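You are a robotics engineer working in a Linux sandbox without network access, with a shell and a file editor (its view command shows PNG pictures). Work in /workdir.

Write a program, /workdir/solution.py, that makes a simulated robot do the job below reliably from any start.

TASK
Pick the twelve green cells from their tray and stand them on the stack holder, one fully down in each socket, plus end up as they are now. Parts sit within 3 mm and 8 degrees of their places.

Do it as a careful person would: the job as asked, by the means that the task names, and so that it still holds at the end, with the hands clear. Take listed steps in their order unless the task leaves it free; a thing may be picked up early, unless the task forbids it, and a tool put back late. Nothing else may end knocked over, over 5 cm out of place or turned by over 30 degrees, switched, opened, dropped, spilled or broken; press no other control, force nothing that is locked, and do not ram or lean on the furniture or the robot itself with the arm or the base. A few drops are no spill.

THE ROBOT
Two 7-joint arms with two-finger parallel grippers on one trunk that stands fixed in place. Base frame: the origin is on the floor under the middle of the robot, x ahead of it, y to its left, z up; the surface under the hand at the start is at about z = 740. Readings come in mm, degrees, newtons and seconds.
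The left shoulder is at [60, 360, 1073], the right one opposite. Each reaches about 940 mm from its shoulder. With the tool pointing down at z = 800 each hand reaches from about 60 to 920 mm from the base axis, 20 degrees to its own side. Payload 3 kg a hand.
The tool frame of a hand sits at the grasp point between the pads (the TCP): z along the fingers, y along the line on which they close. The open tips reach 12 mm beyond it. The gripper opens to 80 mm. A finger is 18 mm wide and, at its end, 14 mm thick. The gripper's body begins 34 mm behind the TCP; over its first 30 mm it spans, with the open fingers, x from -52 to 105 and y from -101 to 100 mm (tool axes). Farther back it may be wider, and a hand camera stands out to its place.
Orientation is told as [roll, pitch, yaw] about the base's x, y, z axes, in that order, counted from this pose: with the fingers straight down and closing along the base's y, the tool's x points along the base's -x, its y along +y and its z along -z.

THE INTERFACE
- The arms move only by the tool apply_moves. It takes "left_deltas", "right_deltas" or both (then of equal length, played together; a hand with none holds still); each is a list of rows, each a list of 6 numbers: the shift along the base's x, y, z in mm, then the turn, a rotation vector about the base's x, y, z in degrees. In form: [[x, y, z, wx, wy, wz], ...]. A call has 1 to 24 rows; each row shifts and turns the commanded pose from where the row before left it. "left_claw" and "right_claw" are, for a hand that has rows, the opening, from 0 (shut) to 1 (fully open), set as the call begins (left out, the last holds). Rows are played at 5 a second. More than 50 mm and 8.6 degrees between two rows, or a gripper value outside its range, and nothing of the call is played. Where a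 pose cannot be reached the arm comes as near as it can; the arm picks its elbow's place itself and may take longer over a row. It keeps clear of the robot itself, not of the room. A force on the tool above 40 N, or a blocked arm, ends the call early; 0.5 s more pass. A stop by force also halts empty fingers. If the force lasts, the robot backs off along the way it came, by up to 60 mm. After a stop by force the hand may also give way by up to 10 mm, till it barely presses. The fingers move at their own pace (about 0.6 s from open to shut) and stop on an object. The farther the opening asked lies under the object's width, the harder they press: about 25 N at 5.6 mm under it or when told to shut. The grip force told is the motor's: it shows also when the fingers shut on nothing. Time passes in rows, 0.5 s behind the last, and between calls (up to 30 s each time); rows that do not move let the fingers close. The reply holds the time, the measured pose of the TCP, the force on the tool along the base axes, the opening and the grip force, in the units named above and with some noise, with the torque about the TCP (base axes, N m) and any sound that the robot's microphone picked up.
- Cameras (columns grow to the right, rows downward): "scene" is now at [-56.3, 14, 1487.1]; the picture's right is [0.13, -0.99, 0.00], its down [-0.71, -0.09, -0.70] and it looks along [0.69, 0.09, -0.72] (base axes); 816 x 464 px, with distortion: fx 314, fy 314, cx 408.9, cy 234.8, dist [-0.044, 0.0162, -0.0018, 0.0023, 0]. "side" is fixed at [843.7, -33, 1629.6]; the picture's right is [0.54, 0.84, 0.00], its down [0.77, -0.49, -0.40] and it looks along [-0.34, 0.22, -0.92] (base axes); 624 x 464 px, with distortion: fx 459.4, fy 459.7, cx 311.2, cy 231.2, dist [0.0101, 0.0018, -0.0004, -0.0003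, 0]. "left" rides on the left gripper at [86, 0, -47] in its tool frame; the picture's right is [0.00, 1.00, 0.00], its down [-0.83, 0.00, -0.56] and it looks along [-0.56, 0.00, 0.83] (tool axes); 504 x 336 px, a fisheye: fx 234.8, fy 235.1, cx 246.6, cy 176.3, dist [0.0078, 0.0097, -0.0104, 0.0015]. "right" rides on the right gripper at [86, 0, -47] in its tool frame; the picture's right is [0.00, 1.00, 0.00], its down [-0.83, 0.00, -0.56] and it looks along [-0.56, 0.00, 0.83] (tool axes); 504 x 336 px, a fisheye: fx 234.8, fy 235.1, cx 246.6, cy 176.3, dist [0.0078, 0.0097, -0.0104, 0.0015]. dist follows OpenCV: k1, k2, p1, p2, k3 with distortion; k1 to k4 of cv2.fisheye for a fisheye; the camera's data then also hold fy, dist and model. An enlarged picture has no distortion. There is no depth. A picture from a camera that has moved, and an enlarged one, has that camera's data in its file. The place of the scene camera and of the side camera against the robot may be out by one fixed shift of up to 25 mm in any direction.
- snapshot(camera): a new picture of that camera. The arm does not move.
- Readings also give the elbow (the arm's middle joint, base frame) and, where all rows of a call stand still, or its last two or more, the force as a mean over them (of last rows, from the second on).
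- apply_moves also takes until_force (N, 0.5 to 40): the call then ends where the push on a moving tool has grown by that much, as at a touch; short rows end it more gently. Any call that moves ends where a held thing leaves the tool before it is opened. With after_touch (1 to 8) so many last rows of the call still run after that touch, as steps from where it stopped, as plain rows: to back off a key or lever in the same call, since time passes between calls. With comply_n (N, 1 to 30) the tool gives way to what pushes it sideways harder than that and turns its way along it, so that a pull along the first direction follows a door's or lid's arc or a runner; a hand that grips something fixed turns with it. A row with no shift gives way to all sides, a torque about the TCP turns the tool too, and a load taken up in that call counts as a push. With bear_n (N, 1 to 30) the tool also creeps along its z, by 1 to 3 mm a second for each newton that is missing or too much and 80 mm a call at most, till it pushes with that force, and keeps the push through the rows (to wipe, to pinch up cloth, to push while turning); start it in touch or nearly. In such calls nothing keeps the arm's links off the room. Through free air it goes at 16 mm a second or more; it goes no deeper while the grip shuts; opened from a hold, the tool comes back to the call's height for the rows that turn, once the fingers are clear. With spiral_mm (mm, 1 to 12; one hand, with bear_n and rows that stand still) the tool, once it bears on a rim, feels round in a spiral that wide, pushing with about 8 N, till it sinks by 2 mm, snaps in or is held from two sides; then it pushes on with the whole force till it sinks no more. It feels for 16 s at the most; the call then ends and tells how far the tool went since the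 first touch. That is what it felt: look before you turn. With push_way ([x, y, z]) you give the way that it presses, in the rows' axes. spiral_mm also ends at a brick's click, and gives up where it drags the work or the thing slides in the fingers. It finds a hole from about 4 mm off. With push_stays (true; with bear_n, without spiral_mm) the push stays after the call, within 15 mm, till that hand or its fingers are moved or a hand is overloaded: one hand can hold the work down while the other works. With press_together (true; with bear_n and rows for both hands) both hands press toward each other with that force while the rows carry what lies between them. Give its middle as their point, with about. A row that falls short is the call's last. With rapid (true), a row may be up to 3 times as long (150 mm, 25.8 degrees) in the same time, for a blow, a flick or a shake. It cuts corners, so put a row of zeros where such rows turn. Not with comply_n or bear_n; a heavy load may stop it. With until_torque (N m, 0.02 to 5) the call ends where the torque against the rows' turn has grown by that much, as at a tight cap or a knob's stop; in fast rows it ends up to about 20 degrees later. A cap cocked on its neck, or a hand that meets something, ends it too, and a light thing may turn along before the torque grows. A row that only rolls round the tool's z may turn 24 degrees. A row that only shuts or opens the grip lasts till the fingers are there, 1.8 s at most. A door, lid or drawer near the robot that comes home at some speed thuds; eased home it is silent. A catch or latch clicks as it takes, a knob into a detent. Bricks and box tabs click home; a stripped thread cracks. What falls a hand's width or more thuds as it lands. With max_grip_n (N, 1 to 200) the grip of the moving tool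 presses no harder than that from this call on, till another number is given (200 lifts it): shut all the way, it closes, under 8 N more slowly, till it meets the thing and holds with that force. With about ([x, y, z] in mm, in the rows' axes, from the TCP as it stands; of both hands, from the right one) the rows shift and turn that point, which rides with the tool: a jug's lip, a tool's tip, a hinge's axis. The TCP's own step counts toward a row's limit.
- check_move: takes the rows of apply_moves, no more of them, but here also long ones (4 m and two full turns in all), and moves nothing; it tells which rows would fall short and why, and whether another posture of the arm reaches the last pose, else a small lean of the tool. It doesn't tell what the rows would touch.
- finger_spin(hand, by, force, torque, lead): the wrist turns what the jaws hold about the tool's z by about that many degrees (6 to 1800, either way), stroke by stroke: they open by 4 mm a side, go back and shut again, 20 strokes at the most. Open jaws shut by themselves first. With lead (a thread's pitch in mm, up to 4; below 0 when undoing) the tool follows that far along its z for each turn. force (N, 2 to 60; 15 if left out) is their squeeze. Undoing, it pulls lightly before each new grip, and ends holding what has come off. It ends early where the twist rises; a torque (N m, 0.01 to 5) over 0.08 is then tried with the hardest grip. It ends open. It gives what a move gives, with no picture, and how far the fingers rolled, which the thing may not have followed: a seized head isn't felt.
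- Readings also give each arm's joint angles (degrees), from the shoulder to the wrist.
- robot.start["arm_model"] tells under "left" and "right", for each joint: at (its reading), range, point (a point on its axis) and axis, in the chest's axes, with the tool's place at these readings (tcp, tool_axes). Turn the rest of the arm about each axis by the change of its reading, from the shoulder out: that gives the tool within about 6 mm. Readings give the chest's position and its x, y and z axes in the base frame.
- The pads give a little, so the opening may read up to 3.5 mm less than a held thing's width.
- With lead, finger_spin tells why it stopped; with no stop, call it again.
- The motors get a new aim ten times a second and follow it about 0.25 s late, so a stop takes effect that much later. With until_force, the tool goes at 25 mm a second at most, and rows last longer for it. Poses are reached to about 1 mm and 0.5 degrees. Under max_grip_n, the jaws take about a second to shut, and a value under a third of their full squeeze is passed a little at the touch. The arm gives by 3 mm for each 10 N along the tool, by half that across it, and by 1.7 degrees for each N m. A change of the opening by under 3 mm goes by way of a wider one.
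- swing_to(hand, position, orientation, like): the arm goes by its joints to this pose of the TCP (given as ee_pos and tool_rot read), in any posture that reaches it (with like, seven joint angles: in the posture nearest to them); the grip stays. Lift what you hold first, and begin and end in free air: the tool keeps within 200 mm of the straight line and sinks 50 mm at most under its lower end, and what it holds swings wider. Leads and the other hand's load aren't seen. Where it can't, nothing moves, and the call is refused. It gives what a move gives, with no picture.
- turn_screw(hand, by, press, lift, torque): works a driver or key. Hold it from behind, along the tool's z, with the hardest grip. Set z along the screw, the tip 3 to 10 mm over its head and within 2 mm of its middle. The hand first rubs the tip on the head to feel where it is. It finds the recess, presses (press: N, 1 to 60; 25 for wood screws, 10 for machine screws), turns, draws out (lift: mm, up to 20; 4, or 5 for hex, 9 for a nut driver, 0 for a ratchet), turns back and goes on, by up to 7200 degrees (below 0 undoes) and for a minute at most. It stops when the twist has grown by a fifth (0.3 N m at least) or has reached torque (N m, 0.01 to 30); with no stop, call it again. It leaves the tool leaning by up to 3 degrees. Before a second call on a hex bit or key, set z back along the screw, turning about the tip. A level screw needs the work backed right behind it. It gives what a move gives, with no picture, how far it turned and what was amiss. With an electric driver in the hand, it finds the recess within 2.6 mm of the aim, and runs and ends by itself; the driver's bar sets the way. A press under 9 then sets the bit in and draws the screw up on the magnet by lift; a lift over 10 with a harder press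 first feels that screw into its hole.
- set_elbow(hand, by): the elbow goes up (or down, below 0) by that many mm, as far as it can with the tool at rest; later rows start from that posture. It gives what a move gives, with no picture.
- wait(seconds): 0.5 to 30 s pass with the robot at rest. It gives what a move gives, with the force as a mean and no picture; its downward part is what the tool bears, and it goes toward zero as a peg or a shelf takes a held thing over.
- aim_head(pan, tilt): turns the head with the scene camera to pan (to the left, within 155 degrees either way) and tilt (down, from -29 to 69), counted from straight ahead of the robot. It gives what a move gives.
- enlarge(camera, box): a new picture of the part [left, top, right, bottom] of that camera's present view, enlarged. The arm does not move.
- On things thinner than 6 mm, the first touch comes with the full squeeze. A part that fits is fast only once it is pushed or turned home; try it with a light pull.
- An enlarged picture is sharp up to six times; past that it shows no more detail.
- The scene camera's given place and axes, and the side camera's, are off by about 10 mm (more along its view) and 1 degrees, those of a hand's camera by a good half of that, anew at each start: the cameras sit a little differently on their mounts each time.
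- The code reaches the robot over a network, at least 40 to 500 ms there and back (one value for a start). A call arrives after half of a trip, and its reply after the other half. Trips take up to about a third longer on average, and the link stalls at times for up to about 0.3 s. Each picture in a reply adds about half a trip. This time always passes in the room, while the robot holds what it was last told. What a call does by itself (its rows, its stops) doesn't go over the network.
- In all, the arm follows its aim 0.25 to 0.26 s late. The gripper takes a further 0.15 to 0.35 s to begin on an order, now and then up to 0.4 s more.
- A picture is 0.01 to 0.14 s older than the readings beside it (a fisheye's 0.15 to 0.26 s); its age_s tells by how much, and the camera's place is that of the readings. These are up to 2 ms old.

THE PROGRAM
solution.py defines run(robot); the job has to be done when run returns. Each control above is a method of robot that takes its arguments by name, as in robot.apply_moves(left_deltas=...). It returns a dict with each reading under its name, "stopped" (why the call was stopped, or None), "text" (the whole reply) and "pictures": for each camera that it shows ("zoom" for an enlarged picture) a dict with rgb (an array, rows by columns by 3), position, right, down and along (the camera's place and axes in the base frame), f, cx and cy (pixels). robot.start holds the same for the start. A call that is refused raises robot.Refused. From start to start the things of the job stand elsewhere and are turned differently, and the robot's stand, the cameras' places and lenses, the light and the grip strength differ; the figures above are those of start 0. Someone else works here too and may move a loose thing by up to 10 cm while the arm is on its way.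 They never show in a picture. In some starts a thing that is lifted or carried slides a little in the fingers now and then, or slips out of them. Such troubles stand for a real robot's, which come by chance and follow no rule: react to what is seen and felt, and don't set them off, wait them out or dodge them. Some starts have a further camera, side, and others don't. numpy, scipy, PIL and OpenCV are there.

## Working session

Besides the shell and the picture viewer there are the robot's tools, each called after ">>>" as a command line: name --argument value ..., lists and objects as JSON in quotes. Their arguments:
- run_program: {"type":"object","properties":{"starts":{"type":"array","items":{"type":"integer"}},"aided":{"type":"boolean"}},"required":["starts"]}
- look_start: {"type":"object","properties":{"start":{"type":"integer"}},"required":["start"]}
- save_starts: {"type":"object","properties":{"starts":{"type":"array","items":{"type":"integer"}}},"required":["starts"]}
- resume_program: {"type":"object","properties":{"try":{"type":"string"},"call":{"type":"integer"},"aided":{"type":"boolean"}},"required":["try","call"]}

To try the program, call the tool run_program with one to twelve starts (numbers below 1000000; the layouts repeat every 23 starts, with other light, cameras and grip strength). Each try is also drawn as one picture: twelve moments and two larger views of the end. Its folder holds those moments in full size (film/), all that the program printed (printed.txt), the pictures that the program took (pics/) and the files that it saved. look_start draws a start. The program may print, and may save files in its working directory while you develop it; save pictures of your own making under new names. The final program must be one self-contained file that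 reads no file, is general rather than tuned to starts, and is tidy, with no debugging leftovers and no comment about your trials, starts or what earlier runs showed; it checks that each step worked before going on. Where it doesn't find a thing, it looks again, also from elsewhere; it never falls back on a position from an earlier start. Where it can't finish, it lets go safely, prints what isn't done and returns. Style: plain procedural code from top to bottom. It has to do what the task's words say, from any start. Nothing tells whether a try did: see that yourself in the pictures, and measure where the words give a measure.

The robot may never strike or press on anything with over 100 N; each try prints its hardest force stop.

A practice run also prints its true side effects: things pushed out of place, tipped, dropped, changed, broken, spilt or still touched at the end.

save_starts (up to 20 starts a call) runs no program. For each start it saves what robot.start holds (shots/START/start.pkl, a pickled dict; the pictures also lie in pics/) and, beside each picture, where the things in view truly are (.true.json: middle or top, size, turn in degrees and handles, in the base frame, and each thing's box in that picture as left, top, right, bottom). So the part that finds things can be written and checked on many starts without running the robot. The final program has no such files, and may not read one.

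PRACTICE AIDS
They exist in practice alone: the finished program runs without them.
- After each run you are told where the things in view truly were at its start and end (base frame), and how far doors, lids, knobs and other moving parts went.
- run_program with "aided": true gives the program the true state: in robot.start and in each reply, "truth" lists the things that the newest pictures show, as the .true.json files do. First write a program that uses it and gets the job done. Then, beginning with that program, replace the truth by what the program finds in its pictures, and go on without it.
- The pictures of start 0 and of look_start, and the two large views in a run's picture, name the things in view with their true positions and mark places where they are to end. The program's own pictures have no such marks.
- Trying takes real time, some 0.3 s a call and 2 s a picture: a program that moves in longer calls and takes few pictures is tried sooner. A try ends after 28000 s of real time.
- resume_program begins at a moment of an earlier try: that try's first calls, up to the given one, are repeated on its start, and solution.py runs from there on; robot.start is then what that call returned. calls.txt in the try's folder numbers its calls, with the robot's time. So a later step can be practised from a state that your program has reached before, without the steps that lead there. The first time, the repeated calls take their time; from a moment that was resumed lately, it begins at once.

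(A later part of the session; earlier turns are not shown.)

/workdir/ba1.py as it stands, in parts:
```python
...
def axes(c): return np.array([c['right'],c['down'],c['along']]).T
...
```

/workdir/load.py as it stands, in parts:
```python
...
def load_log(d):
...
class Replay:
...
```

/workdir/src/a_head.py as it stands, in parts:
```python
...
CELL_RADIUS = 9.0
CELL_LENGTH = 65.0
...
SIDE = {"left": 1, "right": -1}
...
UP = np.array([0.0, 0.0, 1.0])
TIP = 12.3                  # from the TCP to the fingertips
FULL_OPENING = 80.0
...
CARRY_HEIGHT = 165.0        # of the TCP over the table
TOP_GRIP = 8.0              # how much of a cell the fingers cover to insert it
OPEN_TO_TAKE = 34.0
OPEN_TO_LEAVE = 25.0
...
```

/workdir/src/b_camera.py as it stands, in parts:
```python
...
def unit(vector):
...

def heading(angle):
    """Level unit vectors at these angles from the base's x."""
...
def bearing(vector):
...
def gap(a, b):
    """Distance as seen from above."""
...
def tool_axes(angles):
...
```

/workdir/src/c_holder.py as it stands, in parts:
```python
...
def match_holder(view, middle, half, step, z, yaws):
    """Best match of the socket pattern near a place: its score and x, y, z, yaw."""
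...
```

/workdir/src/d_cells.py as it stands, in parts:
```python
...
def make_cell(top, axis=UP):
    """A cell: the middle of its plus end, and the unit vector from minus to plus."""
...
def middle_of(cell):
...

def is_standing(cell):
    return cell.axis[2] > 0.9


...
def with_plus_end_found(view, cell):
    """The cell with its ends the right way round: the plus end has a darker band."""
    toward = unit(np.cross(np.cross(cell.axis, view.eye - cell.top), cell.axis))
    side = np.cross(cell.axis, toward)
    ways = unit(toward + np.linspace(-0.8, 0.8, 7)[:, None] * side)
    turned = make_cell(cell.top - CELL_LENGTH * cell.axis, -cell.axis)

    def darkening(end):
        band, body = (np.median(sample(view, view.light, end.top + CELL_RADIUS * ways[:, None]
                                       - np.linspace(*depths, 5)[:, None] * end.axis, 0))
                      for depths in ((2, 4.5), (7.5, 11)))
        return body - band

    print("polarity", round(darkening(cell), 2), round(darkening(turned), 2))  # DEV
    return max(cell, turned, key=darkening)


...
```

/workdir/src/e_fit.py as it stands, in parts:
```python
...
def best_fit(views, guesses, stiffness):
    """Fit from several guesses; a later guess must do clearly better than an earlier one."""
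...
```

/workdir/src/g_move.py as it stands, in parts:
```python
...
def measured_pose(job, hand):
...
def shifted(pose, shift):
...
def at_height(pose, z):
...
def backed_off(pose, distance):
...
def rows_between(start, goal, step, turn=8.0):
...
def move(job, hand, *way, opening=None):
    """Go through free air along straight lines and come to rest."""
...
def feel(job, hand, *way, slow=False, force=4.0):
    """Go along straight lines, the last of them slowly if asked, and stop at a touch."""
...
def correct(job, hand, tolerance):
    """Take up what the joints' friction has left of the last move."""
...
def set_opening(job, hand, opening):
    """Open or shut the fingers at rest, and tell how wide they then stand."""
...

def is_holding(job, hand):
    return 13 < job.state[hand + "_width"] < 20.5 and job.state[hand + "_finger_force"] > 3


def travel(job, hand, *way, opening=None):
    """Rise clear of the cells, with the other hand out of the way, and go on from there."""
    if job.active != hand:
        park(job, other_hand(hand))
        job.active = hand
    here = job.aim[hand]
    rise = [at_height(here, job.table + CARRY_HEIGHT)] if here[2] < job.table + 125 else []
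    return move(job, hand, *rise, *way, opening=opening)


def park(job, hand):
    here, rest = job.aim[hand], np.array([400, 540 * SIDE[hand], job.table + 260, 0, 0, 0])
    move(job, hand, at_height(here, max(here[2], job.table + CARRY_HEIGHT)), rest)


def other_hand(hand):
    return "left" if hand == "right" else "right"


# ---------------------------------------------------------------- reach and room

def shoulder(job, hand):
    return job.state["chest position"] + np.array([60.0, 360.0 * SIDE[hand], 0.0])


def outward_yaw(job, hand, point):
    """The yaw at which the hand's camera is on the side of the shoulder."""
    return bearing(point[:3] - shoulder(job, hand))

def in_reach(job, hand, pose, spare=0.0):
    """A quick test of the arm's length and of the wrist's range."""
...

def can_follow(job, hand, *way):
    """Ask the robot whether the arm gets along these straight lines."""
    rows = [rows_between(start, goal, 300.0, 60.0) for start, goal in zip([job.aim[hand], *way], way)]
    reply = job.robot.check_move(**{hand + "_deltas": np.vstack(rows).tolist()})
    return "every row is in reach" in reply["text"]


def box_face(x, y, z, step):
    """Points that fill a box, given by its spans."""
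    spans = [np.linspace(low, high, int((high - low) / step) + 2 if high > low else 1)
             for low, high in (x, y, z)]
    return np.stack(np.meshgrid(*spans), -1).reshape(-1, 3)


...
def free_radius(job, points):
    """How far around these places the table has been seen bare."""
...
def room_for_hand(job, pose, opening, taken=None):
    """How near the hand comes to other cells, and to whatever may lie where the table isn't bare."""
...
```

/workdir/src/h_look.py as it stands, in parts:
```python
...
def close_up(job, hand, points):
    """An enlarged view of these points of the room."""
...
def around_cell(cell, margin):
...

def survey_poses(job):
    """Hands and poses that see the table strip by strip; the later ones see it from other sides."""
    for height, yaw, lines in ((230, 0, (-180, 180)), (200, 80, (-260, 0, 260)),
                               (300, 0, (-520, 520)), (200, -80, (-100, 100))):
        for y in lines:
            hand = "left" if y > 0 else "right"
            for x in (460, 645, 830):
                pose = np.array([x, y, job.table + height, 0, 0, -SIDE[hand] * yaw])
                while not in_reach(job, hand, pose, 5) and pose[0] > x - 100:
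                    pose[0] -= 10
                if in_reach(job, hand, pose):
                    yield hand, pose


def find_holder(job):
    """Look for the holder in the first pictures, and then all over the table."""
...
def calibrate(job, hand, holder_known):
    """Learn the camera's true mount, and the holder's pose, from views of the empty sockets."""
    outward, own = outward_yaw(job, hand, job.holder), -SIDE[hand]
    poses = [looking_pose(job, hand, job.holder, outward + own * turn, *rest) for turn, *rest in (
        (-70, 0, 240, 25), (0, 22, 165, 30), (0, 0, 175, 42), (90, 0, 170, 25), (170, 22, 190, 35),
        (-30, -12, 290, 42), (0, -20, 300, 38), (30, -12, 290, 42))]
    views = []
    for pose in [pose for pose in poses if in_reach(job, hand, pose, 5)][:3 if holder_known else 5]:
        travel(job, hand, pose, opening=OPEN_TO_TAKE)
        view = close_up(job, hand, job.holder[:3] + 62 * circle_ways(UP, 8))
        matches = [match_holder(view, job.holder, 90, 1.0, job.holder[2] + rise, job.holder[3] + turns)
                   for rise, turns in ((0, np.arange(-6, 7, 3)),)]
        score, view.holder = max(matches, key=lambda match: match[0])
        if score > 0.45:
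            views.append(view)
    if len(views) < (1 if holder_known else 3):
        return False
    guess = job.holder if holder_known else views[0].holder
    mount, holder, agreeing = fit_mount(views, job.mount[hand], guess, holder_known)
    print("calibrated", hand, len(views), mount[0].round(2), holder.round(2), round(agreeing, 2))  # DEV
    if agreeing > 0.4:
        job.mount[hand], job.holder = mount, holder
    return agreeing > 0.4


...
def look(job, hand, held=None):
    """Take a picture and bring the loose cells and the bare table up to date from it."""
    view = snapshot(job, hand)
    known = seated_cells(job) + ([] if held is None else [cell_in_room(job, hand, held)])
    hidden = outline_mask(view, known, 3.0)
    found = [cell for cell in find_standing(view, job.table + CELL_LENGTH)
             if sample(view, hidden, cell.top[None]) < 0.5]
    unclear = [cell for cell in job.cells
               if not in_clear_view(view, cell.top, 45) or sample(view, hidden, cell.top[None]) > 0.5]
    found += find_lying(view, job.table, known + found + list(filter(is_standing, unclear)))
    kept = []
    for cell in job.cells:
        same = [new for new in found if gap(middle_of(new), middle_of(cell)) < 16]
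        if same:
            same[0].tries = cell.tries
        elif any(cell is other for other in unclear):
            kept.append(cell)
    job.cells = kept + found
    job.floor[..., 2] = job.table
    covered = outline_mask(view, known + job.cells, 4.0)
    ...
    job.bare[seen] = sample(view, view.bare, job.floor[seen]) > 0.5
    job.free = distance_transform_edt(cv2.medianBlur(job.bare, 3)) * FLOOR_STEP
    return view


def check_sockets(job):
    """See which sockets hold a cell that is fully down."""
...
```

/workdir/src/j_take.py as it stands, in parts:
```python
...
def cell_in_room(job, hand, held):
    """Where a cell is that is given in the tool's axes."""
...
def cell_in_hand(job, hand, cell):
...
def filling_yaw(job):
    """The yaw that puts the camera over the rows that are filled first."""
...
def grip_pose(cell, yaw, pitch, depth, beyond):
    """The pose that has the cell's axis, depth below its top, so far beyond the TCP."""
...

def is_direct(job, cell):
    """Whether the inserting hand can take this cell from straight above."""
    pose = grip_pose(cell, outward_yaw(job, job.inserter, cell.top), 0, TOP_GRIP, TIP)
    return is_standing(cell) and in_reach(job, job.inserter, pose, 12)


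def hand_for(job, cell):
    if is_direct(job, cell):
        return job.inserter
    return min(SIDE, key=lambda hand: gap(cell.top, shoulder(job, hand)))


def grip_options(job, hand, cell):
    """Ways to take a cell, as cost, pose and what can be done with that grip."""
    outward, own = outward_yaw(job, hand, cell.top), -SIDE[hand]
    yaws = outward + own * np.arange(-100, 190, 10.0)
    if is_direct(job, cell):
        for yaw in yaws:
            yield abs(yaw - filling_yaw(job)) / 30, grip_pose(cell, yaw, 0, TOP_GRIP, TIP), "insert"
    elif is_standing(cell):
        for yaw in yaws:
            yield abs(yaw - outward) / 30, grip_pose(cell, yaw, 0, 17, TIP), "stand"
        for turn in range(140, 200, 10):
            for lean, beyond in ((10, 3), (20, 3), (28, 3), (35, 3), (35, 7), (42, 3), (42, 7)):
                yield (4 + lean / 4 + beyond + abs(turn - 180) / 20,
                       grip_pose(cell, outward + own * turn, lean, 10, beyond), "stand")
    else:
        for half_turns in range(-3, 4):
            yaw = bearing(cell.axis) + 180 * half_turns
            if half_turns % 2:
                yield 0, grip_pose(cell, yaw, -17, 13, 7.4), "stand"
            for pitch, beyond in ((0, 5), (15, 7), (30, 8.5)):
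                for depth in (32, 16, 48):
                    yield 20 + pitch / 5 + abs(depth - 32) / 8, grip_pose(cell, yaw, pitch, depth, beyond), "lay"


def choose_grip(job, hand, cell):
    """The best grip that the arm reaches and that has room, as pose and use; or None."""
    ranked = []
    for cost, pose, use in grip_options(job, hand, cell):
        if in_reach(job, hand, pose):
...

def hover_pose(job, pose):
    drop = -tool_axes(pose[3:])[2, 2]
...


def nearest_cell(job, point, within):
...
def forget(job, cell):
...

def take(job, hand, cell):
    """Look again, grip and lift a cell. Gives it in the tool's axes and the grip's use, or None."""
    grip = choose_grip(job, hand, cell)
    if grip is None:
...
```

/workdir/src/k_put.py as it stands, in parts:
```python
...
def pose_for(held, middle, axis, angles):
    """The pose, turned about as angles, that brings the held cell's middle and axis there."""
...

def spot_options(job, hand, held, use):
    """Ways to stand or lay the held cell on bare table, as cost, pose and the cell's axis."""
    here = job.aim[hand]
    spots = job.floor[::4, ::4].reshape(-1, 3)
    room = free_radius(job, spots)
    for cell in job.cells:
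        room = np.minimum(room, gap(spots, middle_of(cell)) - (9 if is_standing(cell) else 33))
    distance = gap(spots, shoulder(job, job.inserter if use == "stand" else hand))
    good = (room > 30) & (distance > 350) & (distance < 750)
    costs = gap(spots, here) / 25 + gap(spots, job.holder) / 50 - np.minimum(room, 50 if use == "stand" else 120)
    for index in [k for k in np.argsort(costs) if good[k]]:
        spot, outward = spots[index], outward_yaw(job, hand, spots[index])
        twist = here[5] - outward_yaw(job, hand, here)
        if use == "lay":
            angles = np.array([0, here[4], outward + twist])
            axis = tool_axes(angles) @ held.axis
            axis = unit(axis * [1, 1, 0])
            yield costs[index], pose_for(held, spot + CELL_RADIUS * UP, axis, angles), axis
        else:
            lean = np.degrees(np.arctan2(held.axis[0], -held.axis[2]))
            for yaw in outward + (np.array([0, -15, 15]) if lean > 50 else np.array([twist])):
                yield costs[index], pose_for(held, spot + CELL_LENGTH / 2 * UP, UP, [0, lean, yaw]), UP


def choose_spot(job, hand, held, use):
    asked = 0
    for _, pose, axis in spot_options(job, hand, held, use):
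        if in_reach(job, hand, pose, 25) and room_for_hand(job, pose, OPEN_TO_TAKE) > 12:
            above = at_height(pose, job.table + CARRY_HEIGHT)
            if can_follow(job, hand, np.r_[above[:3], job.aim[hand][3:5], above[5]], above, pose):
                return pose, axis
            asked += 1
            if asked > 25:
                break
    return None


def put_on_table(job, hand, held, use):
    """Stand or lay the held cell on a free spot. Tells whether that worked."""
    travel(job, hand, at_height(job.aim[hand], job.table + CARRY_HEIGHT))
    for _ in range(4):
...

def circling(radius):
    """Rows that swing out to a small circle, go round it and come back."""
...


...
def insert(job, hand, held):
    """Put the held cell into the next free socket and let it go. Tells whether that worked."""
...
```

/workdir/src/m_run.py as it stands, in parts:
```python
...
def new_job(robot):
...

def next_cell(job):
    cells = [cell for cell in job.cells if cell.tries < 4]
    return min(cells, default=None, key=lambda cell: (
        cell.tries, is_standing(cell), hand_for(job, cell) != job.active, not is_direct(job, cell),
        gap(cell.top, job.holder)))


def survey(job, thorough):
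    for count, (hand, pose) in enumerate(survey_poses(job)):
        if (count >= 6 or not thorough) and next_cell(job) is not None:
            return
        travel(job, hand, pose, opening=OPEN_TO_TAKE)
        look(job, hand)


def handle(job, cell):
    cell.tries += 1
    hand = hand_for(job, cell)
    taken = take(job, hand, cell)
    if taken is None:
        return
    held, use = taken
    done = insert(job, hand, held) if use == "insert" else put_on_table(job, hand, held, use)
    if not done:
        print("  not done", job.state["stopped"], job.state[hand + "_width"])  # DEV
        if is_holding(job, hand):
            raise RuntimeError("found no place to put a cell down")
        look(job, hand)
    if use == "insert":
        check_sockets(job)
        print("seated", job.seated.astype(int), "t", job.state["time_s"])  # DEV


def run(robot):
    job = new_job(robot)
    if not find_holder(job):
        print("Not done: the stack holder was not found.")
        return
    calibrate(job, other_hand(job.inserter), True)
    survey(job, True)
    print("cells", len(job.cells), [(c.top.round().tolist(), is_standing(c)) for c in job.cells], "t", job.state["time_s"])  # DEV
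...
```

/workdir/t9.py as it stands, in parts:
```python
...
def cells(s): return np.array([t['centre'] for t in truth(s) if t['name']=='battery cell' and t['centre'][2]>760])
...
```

```bash
cd /workdir; cat > sub.py <<'E'
def sub(f,a,b):
    f='/workdir/src/'+f;s=open(f).read(); assert s.count(a)==1,(f,s.count(a),a); open(f,'w').write(s.replace(a,b))
def between(f,a,b,new):
    f='/workdir/src/'+f;s=open(f).read(); i=s.index(a); j=s.index(b,i) if b else len(s); open(f,'w').write(s[:i]+new+s[j:])
E
python3 - <<'E'
from sub import *
between('g_move.py','def is_holding','def park','''def is_holding(job, hand):
    return job.state[hand + "_width"] > 12 and job.state[hand + "_finger_force"] > 3


def route(job, hand, goal):
    """The way to a pose: up clear of the cells first, and drawn in to turn if it is far out."""
    def drawn_in(pose):
        arm = (pose[:3] - shoulder(job, hand)) * [1, 1, 0]
        return shifted(pose, unit(arm) * np.clip(np.linalg.norm(arm), 480, 740) - arm)

    here, way = job.aim[hand], []
    if here[2] < job.table + 125:
        here = at_height(here, job.table + CARRY_HEIGHT)
        way.append(here)
    if not all(in_reach(job, hand, pose) for pose in np.linspace(here, goal, 12)[1:-1]):
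        way += [drawn_in(here), drawn_in(goal)]
    return way + [goal]


def use_hand(job, hand):
    """Get the other hand out of this one's way."""
    if job.active != hand:
        park(job, other_hand(hand))
        job.active = hand


def travel(job, hand, goal, opening=None):
    use_hand(job, hand)
    return move(job, hand, *route(job, hand, goal), opening=opening)


''')
between('g_move.py','def park','def other_hand','''def park(job, hand):
    move(job, hand, *route(job, hand, np.array([400, 540 * SIDE[hand], job.table + 260, 0, 0, 0])))


''')
between('g_move.py','def can_follow','def box_face','''def can_follow(job, hand, goal, *further):
    """Ask the robot whether the arm gets to goal, and on from there along straight lines."""
    way = route(job, hand, goal) + list(further)
    rows = [rows_between(start, end, 300.0, 45.0) for start, end in zip([job.aim[hand], *way], way)]
    reply = job.robot.check_move(**{hand + "_deltas": np.vstack(rows)[:24].tolist()})
    return "every row is in reach" in reply["text"]


''')
sub('h_look.py','''    job.free = distance''','''    for cell in found:
        line = cell.top - np.outer(np.linspace(0, CELL_LENGTH, 9), cell.axis)
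        job.bare[gap(job.floor[:, :, None], line).min(2) < CELL_RADIUS + 9] = 1
    job.free = distance''')
sub('h_look.py','''        matches = [match_holder(view, job.holder, 90, 1.0, job.holder[2] + rise, job.holder[3] + turns)
                   for rise, turns in ((0, np.arange(-6, 7, 3)),)]
        score, view.holder = max(matches, key=lambda match: match[0])
''','''        score, view.holder = match_holder(view, job.holder, 90, 1.0, job.holder[2],
                                          job.holder[3] + np.arange(-6, 7, 3))
''')
between('j_take.py','def is_direct','def hover_pose','''def is_direct(job, cell):
    """Whether the inserting hand can take this cell from straight above."""
    pose = grip_pose(cell, outward_yaw(job, job.inserter, cell.top), 0, TOP_GRIP, TIP)
    return is_standing(cell) and in_reach(job, job.inserter, pose, 12)


def hand_for(job, cell):
    if is_direct(job, cell):
        return job.inserter
    return min(SIDE, key=lambda hand: gap(cell.top, shoulder(job, hand)))


def gap_to_lying(job, point):
    """How far a place is from the nearest lying cell that is still being tried."""
    return min((gap(point, middle_of(cell)) for cell in job.cells if not is_standing(cell)), default=1e3)


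def grip_options(job, hand, cell):
    """Ways to take a cell: cost, pose, opening and what to do with the cell next."""
    outward, own = outward_yaw(job, hand, cell.top), -SIDE[hand]
    yaws = outward + own * np.arange(-100, 190, 10.0)
    if is_direct(job, cell) and gap_to_lying(job, cell.top) > ELBOW_ROOM:
        for yaw in yaws:
            pose = grip_pose(cell, yaw, 0, TOP_GRIP, TIP)
            yield abs(yaw - filling_yaw(job)) / 30, pose, OPEN_TO_TAKE, "insert"
    elif is_standing(cell):
        for yaw in yaws:
            yield abs(yaw - outward) / 30, grip_pose(cell, yaw, 0, 20, TIP), OPEN_TO_TAKE, "stand"
        for turn in range(140, 200, 10):
            for lean, beyond in ((10, 0), (20, 0), (28, 0), (35, 0), (35, 6), (42, 0), (42, 6)):
                pose = grip_pose(cell, outward + own * turn, lean, 11, beyond)
                yield 4 + lean / 4 + beyond + abs(turn - 180) / 20, pose, OPEN_TO_TAKE, "stand"
    else:
        for quarter in range(-5, 6):
            yaw = bearing(cell.axis) + 90 * quarter
            if quarter % 4 == 2:
                yield 0, grip_pose(cell, yaw, -17, 13, 7.4), OPEN_TO_TAKE, "stand"
            for pitch, beyond in ((0, 5), (15, 7), (30, 8.5)):
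                if quarter % 2:
                    yield 30 + pitch / 5, grip_pose(cell, yaw, pitch, CELL_LENGTH / 2, beyond), 79, "lay"
                    continue
                for depth in (32, 16, 48):
                    pose = grip_pose(cell, yaw, pitch, depth, beyond)
                    yield 20 + pitch / 5 + abs(depth - 32) / 8, pose, OPEN_TO_TAKE - 4, "lay"


def choose_grip(job, hand, cell, uses):
    """The best grip that the arm reaches and that has room, or None."""
    ranked = []
    for cost, pose, opening, use in grip_options(job, hand, cell):
        if use in uses and in_reach(job, hand, pose):
            room = room_for_hand(job, pose, opening, cell)
            if room > 2.5:
                cost += 10 * (not in_reach(job, hand, pose, 8)) - min(room, 15)
                ranked.append(SimpleNamespace(cost=cost, pose=pose, opening=opening, use=use))
    for grip in sorted(ranked, key=lambda grip: grip.cost)[:8]:
        use_hand(job, hand)
        if can_follow(job, hand, hover_pose(job, grip.pose), grip.pose):
            return grip
    return None


''')
between('j_take.py','def take(',None,'''def study_lying(job, hand, cell):
    """Find a lying cell's exact place, its height and its plus end from a close view."""
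    view = close_up(job, hand, around_cell(cell, 12))
    sight = (view.eye - middle_of(cell)) / (view.eye[2] - middle_of(cell)[2])
    guesses = [make_cell(cell.top + rise * sight, cell.axis) for rise in (0, 6, 24, 30)]
    seen, share = best_fit([view], guesses + [turned_round(guess) for guess in guesses],
                           np.diag([0.05, 0.05, 2, 1, 1, 0.01]))
    seen = with_plus_end_found(view, seen)
    print("lying", seen.top.round(1), seen.axis.round(2), round(share, 2))  # DEV
    cell.top, cell.axis = seen.top, seen.axis
    return view


def take(job, hand, cell):
    """Look again and grip a cell. Gives it in the tool's axes and the grip's use, or None."""
    uses = ("insert", "stand", "lay")
    grip = choose_grip(job, hand, cell, uses)
    if grip is None:
        print("no grip", hand, cell.top.round(), cell.axis.round(1))  # DEV
        return None
    travel(job, hand, hover_pose(job, grip.pose), opening=grip.opening)
    overview = look(job, hand)
    cell = nearest_cell(job, middle_of(cell), 40)
    if cell is None or hand_for(job, cell) != hand:
        print("not there", hand)  # DEV
        return None
    if not is_standing(cell):
        overview = study_lying(job, hand, cell)
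    grip = choose_grip(job, hand, cell, uses)
    if grip is None:
        print("no grip after look", hand, cell.top.round(), cell.axis.round(1))  # DEV
        return None
    move(job, hand, *route(job, hand, hover_pose(job, grip.pose)), backed_off(grip.pose, 28),
         opening=grip.opening)
    view = close_up(job, hand, around_cell(cell, 8))
    sight = (overview.eye - cell.top) / (overview.eye[2] - cell.top[2])
    guesses = [make_cell(cell.top + rise * sight, cell.axis) for rise in (0, 4, 8)]
    seen, share = best_fit([overview, view], guesses, np.diag([0.05] * 3 + [50] * 3))
    print("take", hand, grip.use, cell.top.round(1), "fit", (seen.top - cell.top).round(1), round(share, 2), grip.pose[3:].round())  # DEV
    if share < 0.45:
        return None
    pose = shifted(grip.pose, seen.top - cell.top)
    if feel(job, hand, backed_off(pose, 22), pose):
        correct(job, hand, 1.3)
        set_opening(job, hand, 0)
    if not is_holding(job, hand):
        print("  missed", job.state["stopped"], (measured_pose(job, hand) - pose).round(1))  # DEV
        set_opening(job, hand, grip.opening)
        feel(job, hand, backed_off(job.aim[hand], 30))
        return None
    held = cell_in_hand(job, hand, seen)
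    held.top[1] -= middle_of(held)[1]
    forget(job, cell)
    return held, grip.use


def measure_held(job, hand, held):
    """See how the cell sits in the fingers now, as it may have slid; None if it is gone."""
    if not is_holding(job, hand):
        return None
    guess = cell_in_room(job, hand, held)
    view = close_up(job, hand, around_cell(guess, 10))
    guesses = [make_cell(guess.top - slide * UP,
                         Rotation.from_rotvec(tilt * view.axes[:, 1], degrees=True).apply(guess.axis))
               for tilt in (0, -6, 6, -12, 12) for slide in (0, 3, 6, 9, -3)]
    seen, share = best_fit([view], guesses, np.diag([0.05] * 6))
    new = cell_in_hand(job, hand, seen)
    print("held", held.top.round(1), "change", (new.top - held.top).round(1), np.degrees(new.axis - held.axis).round(1), round(share, 2))  # DEV
    return new if share > 0.55 else held
''')
sub('d_cells.py','''    turned = make_cell(cell.top - CELL_LENGTH * cell.axis, -cell.axis)
''','''    turned = turned_round(cell)
''')
sub('d_cells.py','''def is_standing(cell):''','''def turned_round(cell):
    return make_cell(cell.top - CELL_LENGTH * cell.axis, -cell.axis)


def is_standing(cell):''')
sub('a_head.py','OPEN_TO_TAKE = 34.0','ELBOW_ROOM = 125.0          # the hand needs this much room round a lying cell\nOPEN_TO_TAKE = 34.0')
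between('k_put.py','def spot_options','def circling','''def spot_options(job, hand, held, use):
    """Poses that stand or lay the held cell on bare table, the best first, with the cell's axis."""
    here = job.aim[hand]
    spots = job.floor[::4, ::4].reshape(-1, 3)
    room = free_radius(job, spots)
    for cell in job.cells:
        needed = CELL_RADIUS if is_standing(cell) else ELBOW_ROOM - 20
        room = np.minimum(room, gap(spots, middle_of(cell)) - needed)
    distance = gap(spots, shoulder(job, job.inserter if use == "stand" else hand))
    costs = (gap(spots, here) / 25 + gap(spots, job.holder) / 50 + 30 * (distance > 760)
             - np.minimum(room, 50 if use == "stand" else ELBOW_ROOM))
    twist = here[5] - outward_yaw(job, hand, here)
    lean = np.degrees(np.arctan2(held.axis[0], -held.axis[2]))
    for index in np.argsort(costs):
        if room[index] < 30 or distance[index] < 350:
            continue
        spot, outward = spots[index], outward_yaw(job, hand, spots[index])
        if use == "lay":
            angles = np.array([0, here[4], outward + twist])
            axis = unit(tool_axes(angles) @ held.axis * [1, 1, 0])
            yield pose_for(held, spot + CELL_RADIUS * UP, axis, angles), axis
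        else:
            for turn in (0, -15, 15) if lean > 55 else (twist,):
                yield pose_for(held, spot + CELL_LENGTH / 2 * UP, UP, [0, lean, outward + turn]), UP


def over_spot(job, hand, pose):
    """The pose high over a spot from which the hand, tilted as it is now, sees that spot."""
    return np.r_[pose[:2], job.table + CARRY_HEIGHT, job.aim[hand][3:5], pose[5]]


def choose_spot(job, hand, held, use, opening):
    asked = 0
    for pose, axis in spot_options(job, hand, held, use):
        if in_reach(job, hand, pose, 25) and room_for_hand(job, pose, opening) > 12:
            over = over_spot(job, hand, pose)
            if can_follow(job, hand, over, at_height(pose, over[2]), pose):
                return pose, axis
            asked += 1
            if asked > 25:
                break
    return None


def let_go(job, hand, opening):
    set_opening(job, hand, opening)
    away = backed_off(job.aim[hand], 24)
    move(job, hand, away, at_height(away, max(away[2], job.table + CARRY_HEIGHT)))


def put_on_table(job, hand, held, use):
    """Stand or lay the held cell on a free spot. Tells whether that worked."""
    opening = min(job.state[hand + "_width"] + 16, FULL_OPENING)
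    for _ in range(5):
        spot = choose_spot(job, hand, held, use, opening) if is_holding(job, hand) else None
        if spot is None:
            return False
        pose, axis = spot
        middle = pose[:3] + tool_axes(pose[3:]) @ middle_of(held)
        if not travel(job, hand, over_spot(job, hand, pose)):
            continue
        look(job, hand, held)
        if (room_for_hand(job, pose, opening) < 8 or free_radius(job, middle[None]) < 20
                or nearest_cell(job, middle, 34) is not None):
            print("  spot not free", middle.round())  # DEV
            continue
        above = at_height(pose, job.table + CARRY_HEIGHT)
        if abs(above - job.aim[hand]).max() > 1:
            move(job, hand, above)
        held = measure_held(job, hand, held)
        if held is None:
            return False
        pose = pose_for(held, middle, axis, pose[3:])
        move(job, hand, at_height(pose, above[2]), shifted(pose, 36 * UP))
        feel(job, hand, shifted(pose, 6 * UP), shifted(pose, -8 * UP), slow=True, force=3.0)
        print("put", use, middle.round(1), pose[3:].round(), "off by", (measured_pose(job, hand) - pose)[:3].round(1))  # DEV
        if is_holding(job, hand) and measured_pose(job, hand)[2] < pose[2] + 7:
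            job.cells.append(make_cell(middle + CELL_LENGTH / 2 * axis, axis))
            let_go(job, hand, opening)
            return True
        job.bare[gap(job.floor, middle) < 20] = 0
        job.free = np.minimum(job.free, gap(job.floor, middle))
    return False


def put_down_anyhow(job, hand):
    """Lower the held cell where the hand is, until it touches, and let go."""
    if is_holding(job, hand):
        feel(job, hand, at_height(job.aim[hand], job.table + TIP), force=3.0)
        let_go(job, hand, min(job.state[hand + "_width"] + 12, FULL_OPENING))


''')
between('m_run.py','def next_cell',None,'''def next_cell(job):
    """Lying cells come first, then what stands in their way, then the present hand's cells."""
    return min((cell for cell in job.cells if cell.tries < 4), default=None, key=lambda cell: (
        cell.tries, min(gap_to_lying(job, middle_of(cell)), ELBOW_ROOM),
        hand_for(job, cell) != job.active, not is_direct(job, cell), gap(cell.top, job.holder)))


def count_missing(job):
    return np.sum(~job.seated) - len(job.cells)


def search(job, poses):
    """Look from these poses until all cells are accounted for."""
    for hand, pose in poses:
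        if count_missing(job) <= 0 and next_cell(job) is not None:
            return
        travel(job, hand, pose, opening=OPEN_TO_TAKE)
        look(job, hand)


def handle(job, cell):
    """Bring one cell a step nearer to its socket. Tells whether that worked."""
    cell.tries += 1
    hand = hand_for(job, cell)
    taken = take(job, hand, cell)
    if taken is None:
        return False
    held, use = taken
    before = job.seated.sum()
    done = insert(job, hand, held) if use == "insert" else put_on_table(job, hand, held, use)
    if not done:
        print("  not done", job.state["stopped"], job.state[hand + "_width"], job.aim[hand].round())  # DEV
        put_down_anyhow(job, hand)
        for place in (job.aim[hand], cell.top):
            pose = np.r_[place[:2], job.table + 220, 0, 10, outward_yaw(job, hand, place)]
            while not in_reach(job, hand, pose, 10) and gap(pose, shoulder(job, hand)) > 500:
                pose[:3] -= 10 * heading(pose[5])
            search(job, [(hand, pose)])
    if use == "insert":
        check_sockets(job)
        print("seated", job.seated.sum(), "t", job.state["time_s"])  # DEV
    return done and (use != "insert" or job.seated.sum() > before)


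def run(robot):
    job = new_job(robot)
    if not find_holder(job):
        print("Not done: the stack holder was not found.")
        return
    calibrate(job, other_hand(job.inserter), True)
    for hand, pose in list(survey_poses(job))[:6]:
        travel(job, hand, pose, opening=OPEN_TO_TAKE)
        look(job, hand)
    print("cells", len(job.cells), "lying", sum(not is_standing(c) for c in job.cells), "t", job.state["time_s"])  # DEV
    given_up = 0
    for _ in range(90):
        if job.seated.all():
            break
        if count_missing(job) > given_up or next_cell(job) is None:
            print("search", count_missing(job))  # DEV
            search(job, sorted(survey_poses(job), key=lambda option: option[1][2] != job.table + 230))
            given_up = max(count_missing(job), 0)
        if next_cell(job) is None:
            break
        if handle(job, next_cell(job)):
            for cell in job.cells:
                cell.tries = 0
    park(job, job.active)
    print("Done." if job.seated.all() else f"Not done: {np.sum(~job.seated)} sockets are empty.")
''')
sub('m_run.py','sorted(survey_poses(job), key=lambda option: option[1][2] != job.table + 230)','survey_poses(job)')
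E
cat > rep.py <<'E'
"""short report of runs: python3 rep.py 012 [all]"""
import sys,glob,re,pickle,numpy as np
for d in sorted(glob.glob('/workdir/runs/%s_*'%sys.argv[1]),key=lambda d:int(d.split('start')[1])):
    L=open(d+'/dev.txt').read().split('\n');out=[];k={}
    for l in L:
        w=l.split()
        if len(w)<2: continue
        if w[1]=='socket':
            k[w[2]]=k.get(w[2],0)+1
            if w[-1]=='True' and w[2]!='spiral': continue
        if w[1]=='calibrated' and float(w[-1])>.85: continue
        if w[1]=='seated':
            k['t']=w[-1];k['n']=k.get('n',0)+1
            if int(w[2])==k['n']:continue
            k['n']=int(w[2])
        n=[float(x) for x in re.findall(r'-?\d+\.\d*',l)]
        if w[1]=='take' and n[6]>.65 and max(map(abs,n[3:6]))<2.5 and w[3]!='lay' and n[8]>=0: continue
        if w[1]=='held' and n[-1]>.7 and max(map(abs,n[3:9]))<2.4: continue
        if w[1]=='put' and abs(n[-1])<2 and w[2]=='stand' and n[4]<50: k['put']=k.get('put',0)+1;continue
        if w[1]=='cells' and w[2]=='12' and w[4]=='0':continue
        if w[1]=='polarity' and abs(n[0]-n[1])>.2:continue
        out.append(re.sub(r'\s+',' ',l).replace('the commanded pose is now the measured one','').replace('stopped in row','row')[:150])
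    print('==',d.split('/')[-1],k);print('\n'.join(out[:int(sys.argv[2]) if len(sys.argv)>2 else 16]))
E
./build.sh; cat > replay.py <<'E'
"""python3 replay.py rundir : feed the logged replies to the present code"""
import sys
exec(open('load.py').read())
r=Replay(load_log(sys.argv[1]));_p=print
def print(*a): _p('#%d'%r.i,*a)
try: run(r)
except StopIteration as e: _p('diverged',e)
E
python3 replay.py runs/011_start7 2>&1 | tail -5
```

```text
1224 solution.py
#49 held [-0.8  0.1 98.9] change [ 0. -0.  0.] [ 0.  0. -0.] 0.0
#51 put stand [560.   60.  772.5] [  0.   0. -31.] off by [  -0.5   -0.4 -102. ]
#53 no grip left [617.  11. 749.] [-0.9  0.5  0. ]
#53 no grip left [617.  32. 749.] [-0.9  0.4  0. ]
diverged (54, 'apply_moves')
```

```bash
cd /workdir && ls && cat build.sh && wc -l src/*.py solution.py && cat src/a_head.py src/b_camera.py src/c_holder.py
```

```text
ba1.py
build.sh
calls.py
devlib.py
devwrap.py
e1.py
e2.py
e3.py
e4.py
e5.py
feat.pkl
heldtruth.py
load.py
mont.py
mount0.pkl
pics
rep.py
replay.py
runs
shots
solution.py
src
start0
sub.py
summ.py
t1.py
t10.py
t11.py
t12.py
t13.py
t2.py
t3.py
t4.py
t5.py
t6.py
t7.py
t8.py
t9.py
#!/bin/bash
# build.sh [experiment file]
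cd /workdir; cat src/[a-y]_*.py $1 devwrap.py > solution.py; python3 -m pyflakes solution.py 2>/dev/null | head; python3 -c "import ast;ast.parse(open('solution.py').read())"; wc -l solution.py
    47 src/a_head.py
   121 src/b_camera.py
    65 src/c_holder.py
   124 src/d_cells.py
    70 src/e_fit.py
   186 src/g_move.py
   141 src/h_look.py
   173 src/j_take.py
   168 src/k_put.py
    90 src/m_run.py
  1224 solution.py
  2409 total
"""Stand the twelve green cells, plus end up, in the sockets of the stack holder.

The sockets lie so close together that no finger fits between two cells. Each
cell is therefore held by its top few millimetres, felt into its socket and let
go just before the fingertips meet its neighbours. Cells that the inserting
hand cannot take from straight above (far away, or lying) are first stood on a
free spot of the table.

Lengths are in mm, angles in degrees, forces in N. A pose is x, y, z, roll,
pitch, yaw of a hand's TCP; its yaw is counted on, not wrapped.
"""
from types import SimpleNamespace

import cv2
import numpy as np
from scipy.ndimage import distance_transform_edt, gaussian_filter1d, map_coordinates
from scipy.optimize import least_squares
from scipy.spatial.transform import Rotation

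# The parts.
CELL_RADIUS = 9.0
CELL_LENGTH = 65.0
GROOVE_RADIUS = 7.4         # the dark line inside the white ring of the plus end
BEVEL = 0.5                 # how far short of its ends a cell's green side stops
SOCKET_RADIUS = 9.5
SOCKET_DEPTH = 14.0
HOLDER_HEIGHT = 30.0
SOCKETS = np.array([[18.0 * row, 20.5 * (place - (1.75 if row == 0 else 1.25)), 0.0]
                    for row in (-1, 0, 1) for place in range(4)])
TABLE_GUESS = 740.0

# The robot.
SIDE = {"left": 1, "right": -1}
TOOL_DOWN = np.diag([-1.0, 1.0, -1.0])
UP = np.array([0.0, 0.0, 1.0])
TIP = 12.3                  # from the TCP to the fingertips
FULL_OPENING = 80.0
WRIST_BACK, WRIST_ASIDE = 207.0, 88.0
WRIST_REACH = (215.0, 716.0)

# The work.
CARRY_HEIGHT = 165.0        # of the TCP over the table
TOP_GRIP = 8.0              # how much of a cell the fingers cover to insert it
ELBOW_ROOM = 125.0          # the hand needs this much room round a lying cell
OPEN_TO_TAKE = 34.0
OPEN_TO_LEAVE = 25.0
FLOOR_STEP = 5.0            # of the map of the bare table


# ---------------------------------------------------------------- geometry

def unit(vector):
    return vector / np.linalg.norm(vector, axis=-1, keepdims=True)


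def heading(angle):
    """Level unit vectors at these angles from the base's x."""
    angle = np.radians(angle)
    return np.stack([np.cos(angle), np.sin(angle), 0 * angle], -1)


def bearing(vector):
    return np.degrees(np.arctan2(vector[1], vector[0]))


def gap(a, b):
    """Distance as seen from above."""
    return np.linalg.norm(np.asarray(a)[..., :2] - np.asarray(b)[..., :2], axis=-1)


def tool_axes(angles):
    return Rotation.from_euler("xyz", angles, degrees=True).as_matrix() @ TOOL_DOWN


def socket_places(holder):
    """Middles of the socket mouths, for a holder given as x, y, z, yaw."""
    return holder[:3] + Rotation.from_euler("z", holder[3], degrees=True).apply(SOCKETS)


# ---------------------------------------------------------------- pictures

def make_view(picture, hand, position, angles):
    """A hand camera's picture, its colour cues and the tool pose it was taken from."""
    rgb = np.asarray(picture["rgb"], np.float32)
    red, green, blue = cv2.split(cv2.GaussianBlur(rgb, (0, 0), 0.6) + 8)
    yellowness, redness = 1 - blue / green, red / green
    greenish = (redness < 0.88) & (yellowness < 0.35) & (green > 50)
    mat = [np.median(cue[greenish]) if greenish.mean() > 0.03 else usual
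           for cue, usual in ((yellowness, 0.15), (redness, 0.75))]
    level = max(np.median(green), 60)
    mat_white = np.median((red + blue)[greenish]) if greenish.mean() > 0.03 else 1.6 * level
    return SimpleNamespace(
        hand=hand, tcp=np.array(position), axes=tool_axes(angles),
        focal=np.array([picture["f"], picture.get("fy", picture["f"])]),
        centre=np.array([picture["cx"], picture["cy"]]),
        fisheye=picture["dist"] if picture.get("model") == "fisheye" else None,
        light=np.log(green), white=np.log((red + blue) / mat_white), grey=green / level, chroma=(green - blue) / level,
        lime=np.clip((yellowness - mat[0] - 0.08) / 0.25, 0, 1) * (redness < 1.33 * mat[1]),
        bare=(abs(yellowness - mat[0]) < 0.13) & (abs(redness - mat[1]) < 0.1) & (green > 40))


def place_camera(view, mount):
    """Give a view its camera's place and axes, from the camera's mount on the tool."""
    view.eye = view.tcp + view.axes @ mount[0]
    view.look = view.axes @ mount[1]
    return view


def fisheye_stretch(view, angle):
    return 1 + sum(k * angle ** (2 * n + 2) for n, k in enumerate(view.fisheye))


def project(view, points):
    local = (points - view.eye) @ view.look
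    if view.fisheye is None:
        flat = local[..., :2] / np.maximum(local[..., 2:], 1e-3)
    else:
        radius = np.linalg.norm(local[..., :2], axis=-1, keepdims=True) + 1e-9
        angle = np.minimum(np.arctan2(radius, local[..., 2:]), 1.4)
        flat = local[..., :2] / radius * angle * fisheye_stretch(view, angle)
    return view.centre + view.focal * flat


def sample(view, image, points, outside=np.nan):
    """Values of one of the view's cue images where these points of the room show."""
    pixels = project(view, points)
    return map_coordinates(np.asarray(image, np.float32), [pixels[..., 1], pixels[..., 0]],
                           order=1, cval=outside)


def level_grid(middle, half, step, z):
    """Points of a level square; the first index runs along x, the second along y."""
    span = np.arange(-half, half + step / 2, step)
    x, y = np.meshgrid(middle[0] + span, middle[1] + span, indexing="ij")
    return np.dstack([x, y, np.full_like(x, z)])


def in_clear_view(view, points, slant=50):
    """Which points show well: not too slanted, off the picture's edge, not behind a finger.

    A lower slant limit also keeps farther from the edge and the fingers."""
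    ray = points - view.eye
    along_tool = ray @ view.axes
    size = np.array(view.light.shape[::-1])
    pixels = abs(project(view, points) - size / 2) + 1.5 * (60 - slant)
    return ((gap(points, view.eye) < -ray[..., 2] * np.tan(np.radians(slant)))
            & (-along_tool[..., 0] < along_tool[..., 2] * np.tan(np.radians(slant - 3)))
            & (pixels < size / 2 - 4).all(-1) & (np.linalg.norm(pixels, axis=-1) < size[0] / 2))


def edge_offsets(view, image, starts, ways, reach, least):
    """Where a cue falls most sharply along short lines through starts, and which lines had that."""
    steps = np.linspace(-reach, reach, 61)
    profile = sample(view, image, starts[:, None] + steps[:, None] * ways[:, None])
    seen = np.isfinite(profile).all(1)
    spacing = steps[1] - steps[0]
    fall = -gaussian_filter1d(np.nan_to_num(profile), 0.3 / spacing, axis=1, order=1) / spacing
    best = fall[:, 1:-1].argmax(1) + 1
    before, peak, after = (fall[np.arange(len(best)), best + k] for k in (-1, 0, 1))
    found = seen & (peak > least) & (peak >= before) & (peak >= after)
    return steps[best] + spacing * (after - before) / (2 * (2 * peak - before - after) + 1e-9), found


def off_centre(view, sights, centre, normal):
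    """How far from a circle's centre sight lines meet the circle's plane."""
    rays = sights @ view.look.T
    length = ((centre - view.eye) @ normal) / (rays @ normal)
    return np.linalg.norm(view.eye + rays * length[:, None] - centre, axis=1)


# ---------------------------------------------------------------- seeing the holder

def match_holder(view, middle, half, step, z, yaws):
    """Best match of the socket pattern near a place: its score and x, y, z, yaw."""
    grid = level_grid(middle, half, step, z)
    image = np.exp(sample(view, view.light, grid, outside=4.5) / 2)
    patch = level_grid((0, 0), 54, step, 0)
    rim = len(patch) // 2
    best = (-1.0, None)
    for yaw in yaws:
        holes = gap(patch[:, :, None], socket_places(np.array([0, 0, 0, yaw]))).min(2)
        face = (abs(patch @ heading(yaw)) < 30) & (abs(patch @ heading(yaw + 90)) < 48)
        pattern = np.clip((holes - SOCKET_RADIUS) / 3 + 0.5, 0, 1)
        pattern = (face * (pattern - pattern[face].mean())).astype(np.float32)
        weight = (face / face.sum()).astype(np.float32)
        mean, square, product = (cv2.matchTemplate(a, b, cv2.TM_CCORR) for a, b in
                                 ((image, weight), (image ** 2, weight), (image, pattern)))
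        spread = np.sqrt(np.maximum(square - mean ** 2, 0) + 0.3)
        score = product / (spread * face.sum() * pattern[face].std())
        i, j = np.unravel_index(score.argmax(), score.shape)
        if score[i, j] > best[0]:
            best = (score[i, j], np.r_[grid[i + rim, j + rim], yaw])
    return best


def socket_edges(view, holder, reach):
    """Sight lines to the rims of the sockets, and the socket that each belongs to."""
    index = np.repeat(np.arange(len(SOCKETS)), 24)
    ways = heading(np.arange(len(index)) * 15.0)
    starts = socket_places(holder)[index] + SOCKET_RADIUS * ways
    offset, found = edge_offsets(view, -view.light, starts, ways, reach, 0.4)
    sights = unit((starts + offset[:, None] * ways - view.eye) @ view.look)
    return sights[found], index[found]


def shifted_mount(mount, change):
    turn = Rotation.from_rotvec(change[3:6], degrees=True).as_matrix()
    return mount[0] + change[:3], turn @ mount[1]


def fit_mount(views, mount, holder, holder_known):
    """Fit the camera's mount, and the holder's pose unless known, to the socket rims.

    Gives both and the share of all rim points that agree with them."""
    def unpack(x):
        return shifted_mount(mount, x), holder + x[6:10]

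    def misfit(x):
        trial_mount, trial_holder = unpack(x)
        places = socket_places(trial_holder)
        errors = [off_centre(place_camera(view, trial_mount), sights, places[index], UP)
                  - SOCKET_RADIUS - x[10] for view, (sights, index) in zip(views, edges)]
        return np.concatenate(errors + [x * stiffness])

    stiffness = np.array([0.01] * 3 + [0.1] * 3 + [100 if holder_known else 0.001] * 4 + [1])
    edges = [socket_edges(place_camera(view, mount), view.holder, 3.0) for view in views]
    x = np.zeros(11)
    for loss, scale in (("soft_l1", 1.0), ("cauchy", 0.2), ("cauchy", 0.2)):
        x = least_squares(misfit, x, loss=loss, f_scale=scale).x
        new_mount, new_holder = unpack(x)
        edges = [socket_edges(place_camera(view, new_mount), new_holder, 1.5) for view in views]
    agreeing = np.sum(abs(misfit(x)[:-len(x)]) < 0.5) / (len(views) * len(SOCKETS) * 24)
    return new_mount, new_holder, agreeing
```

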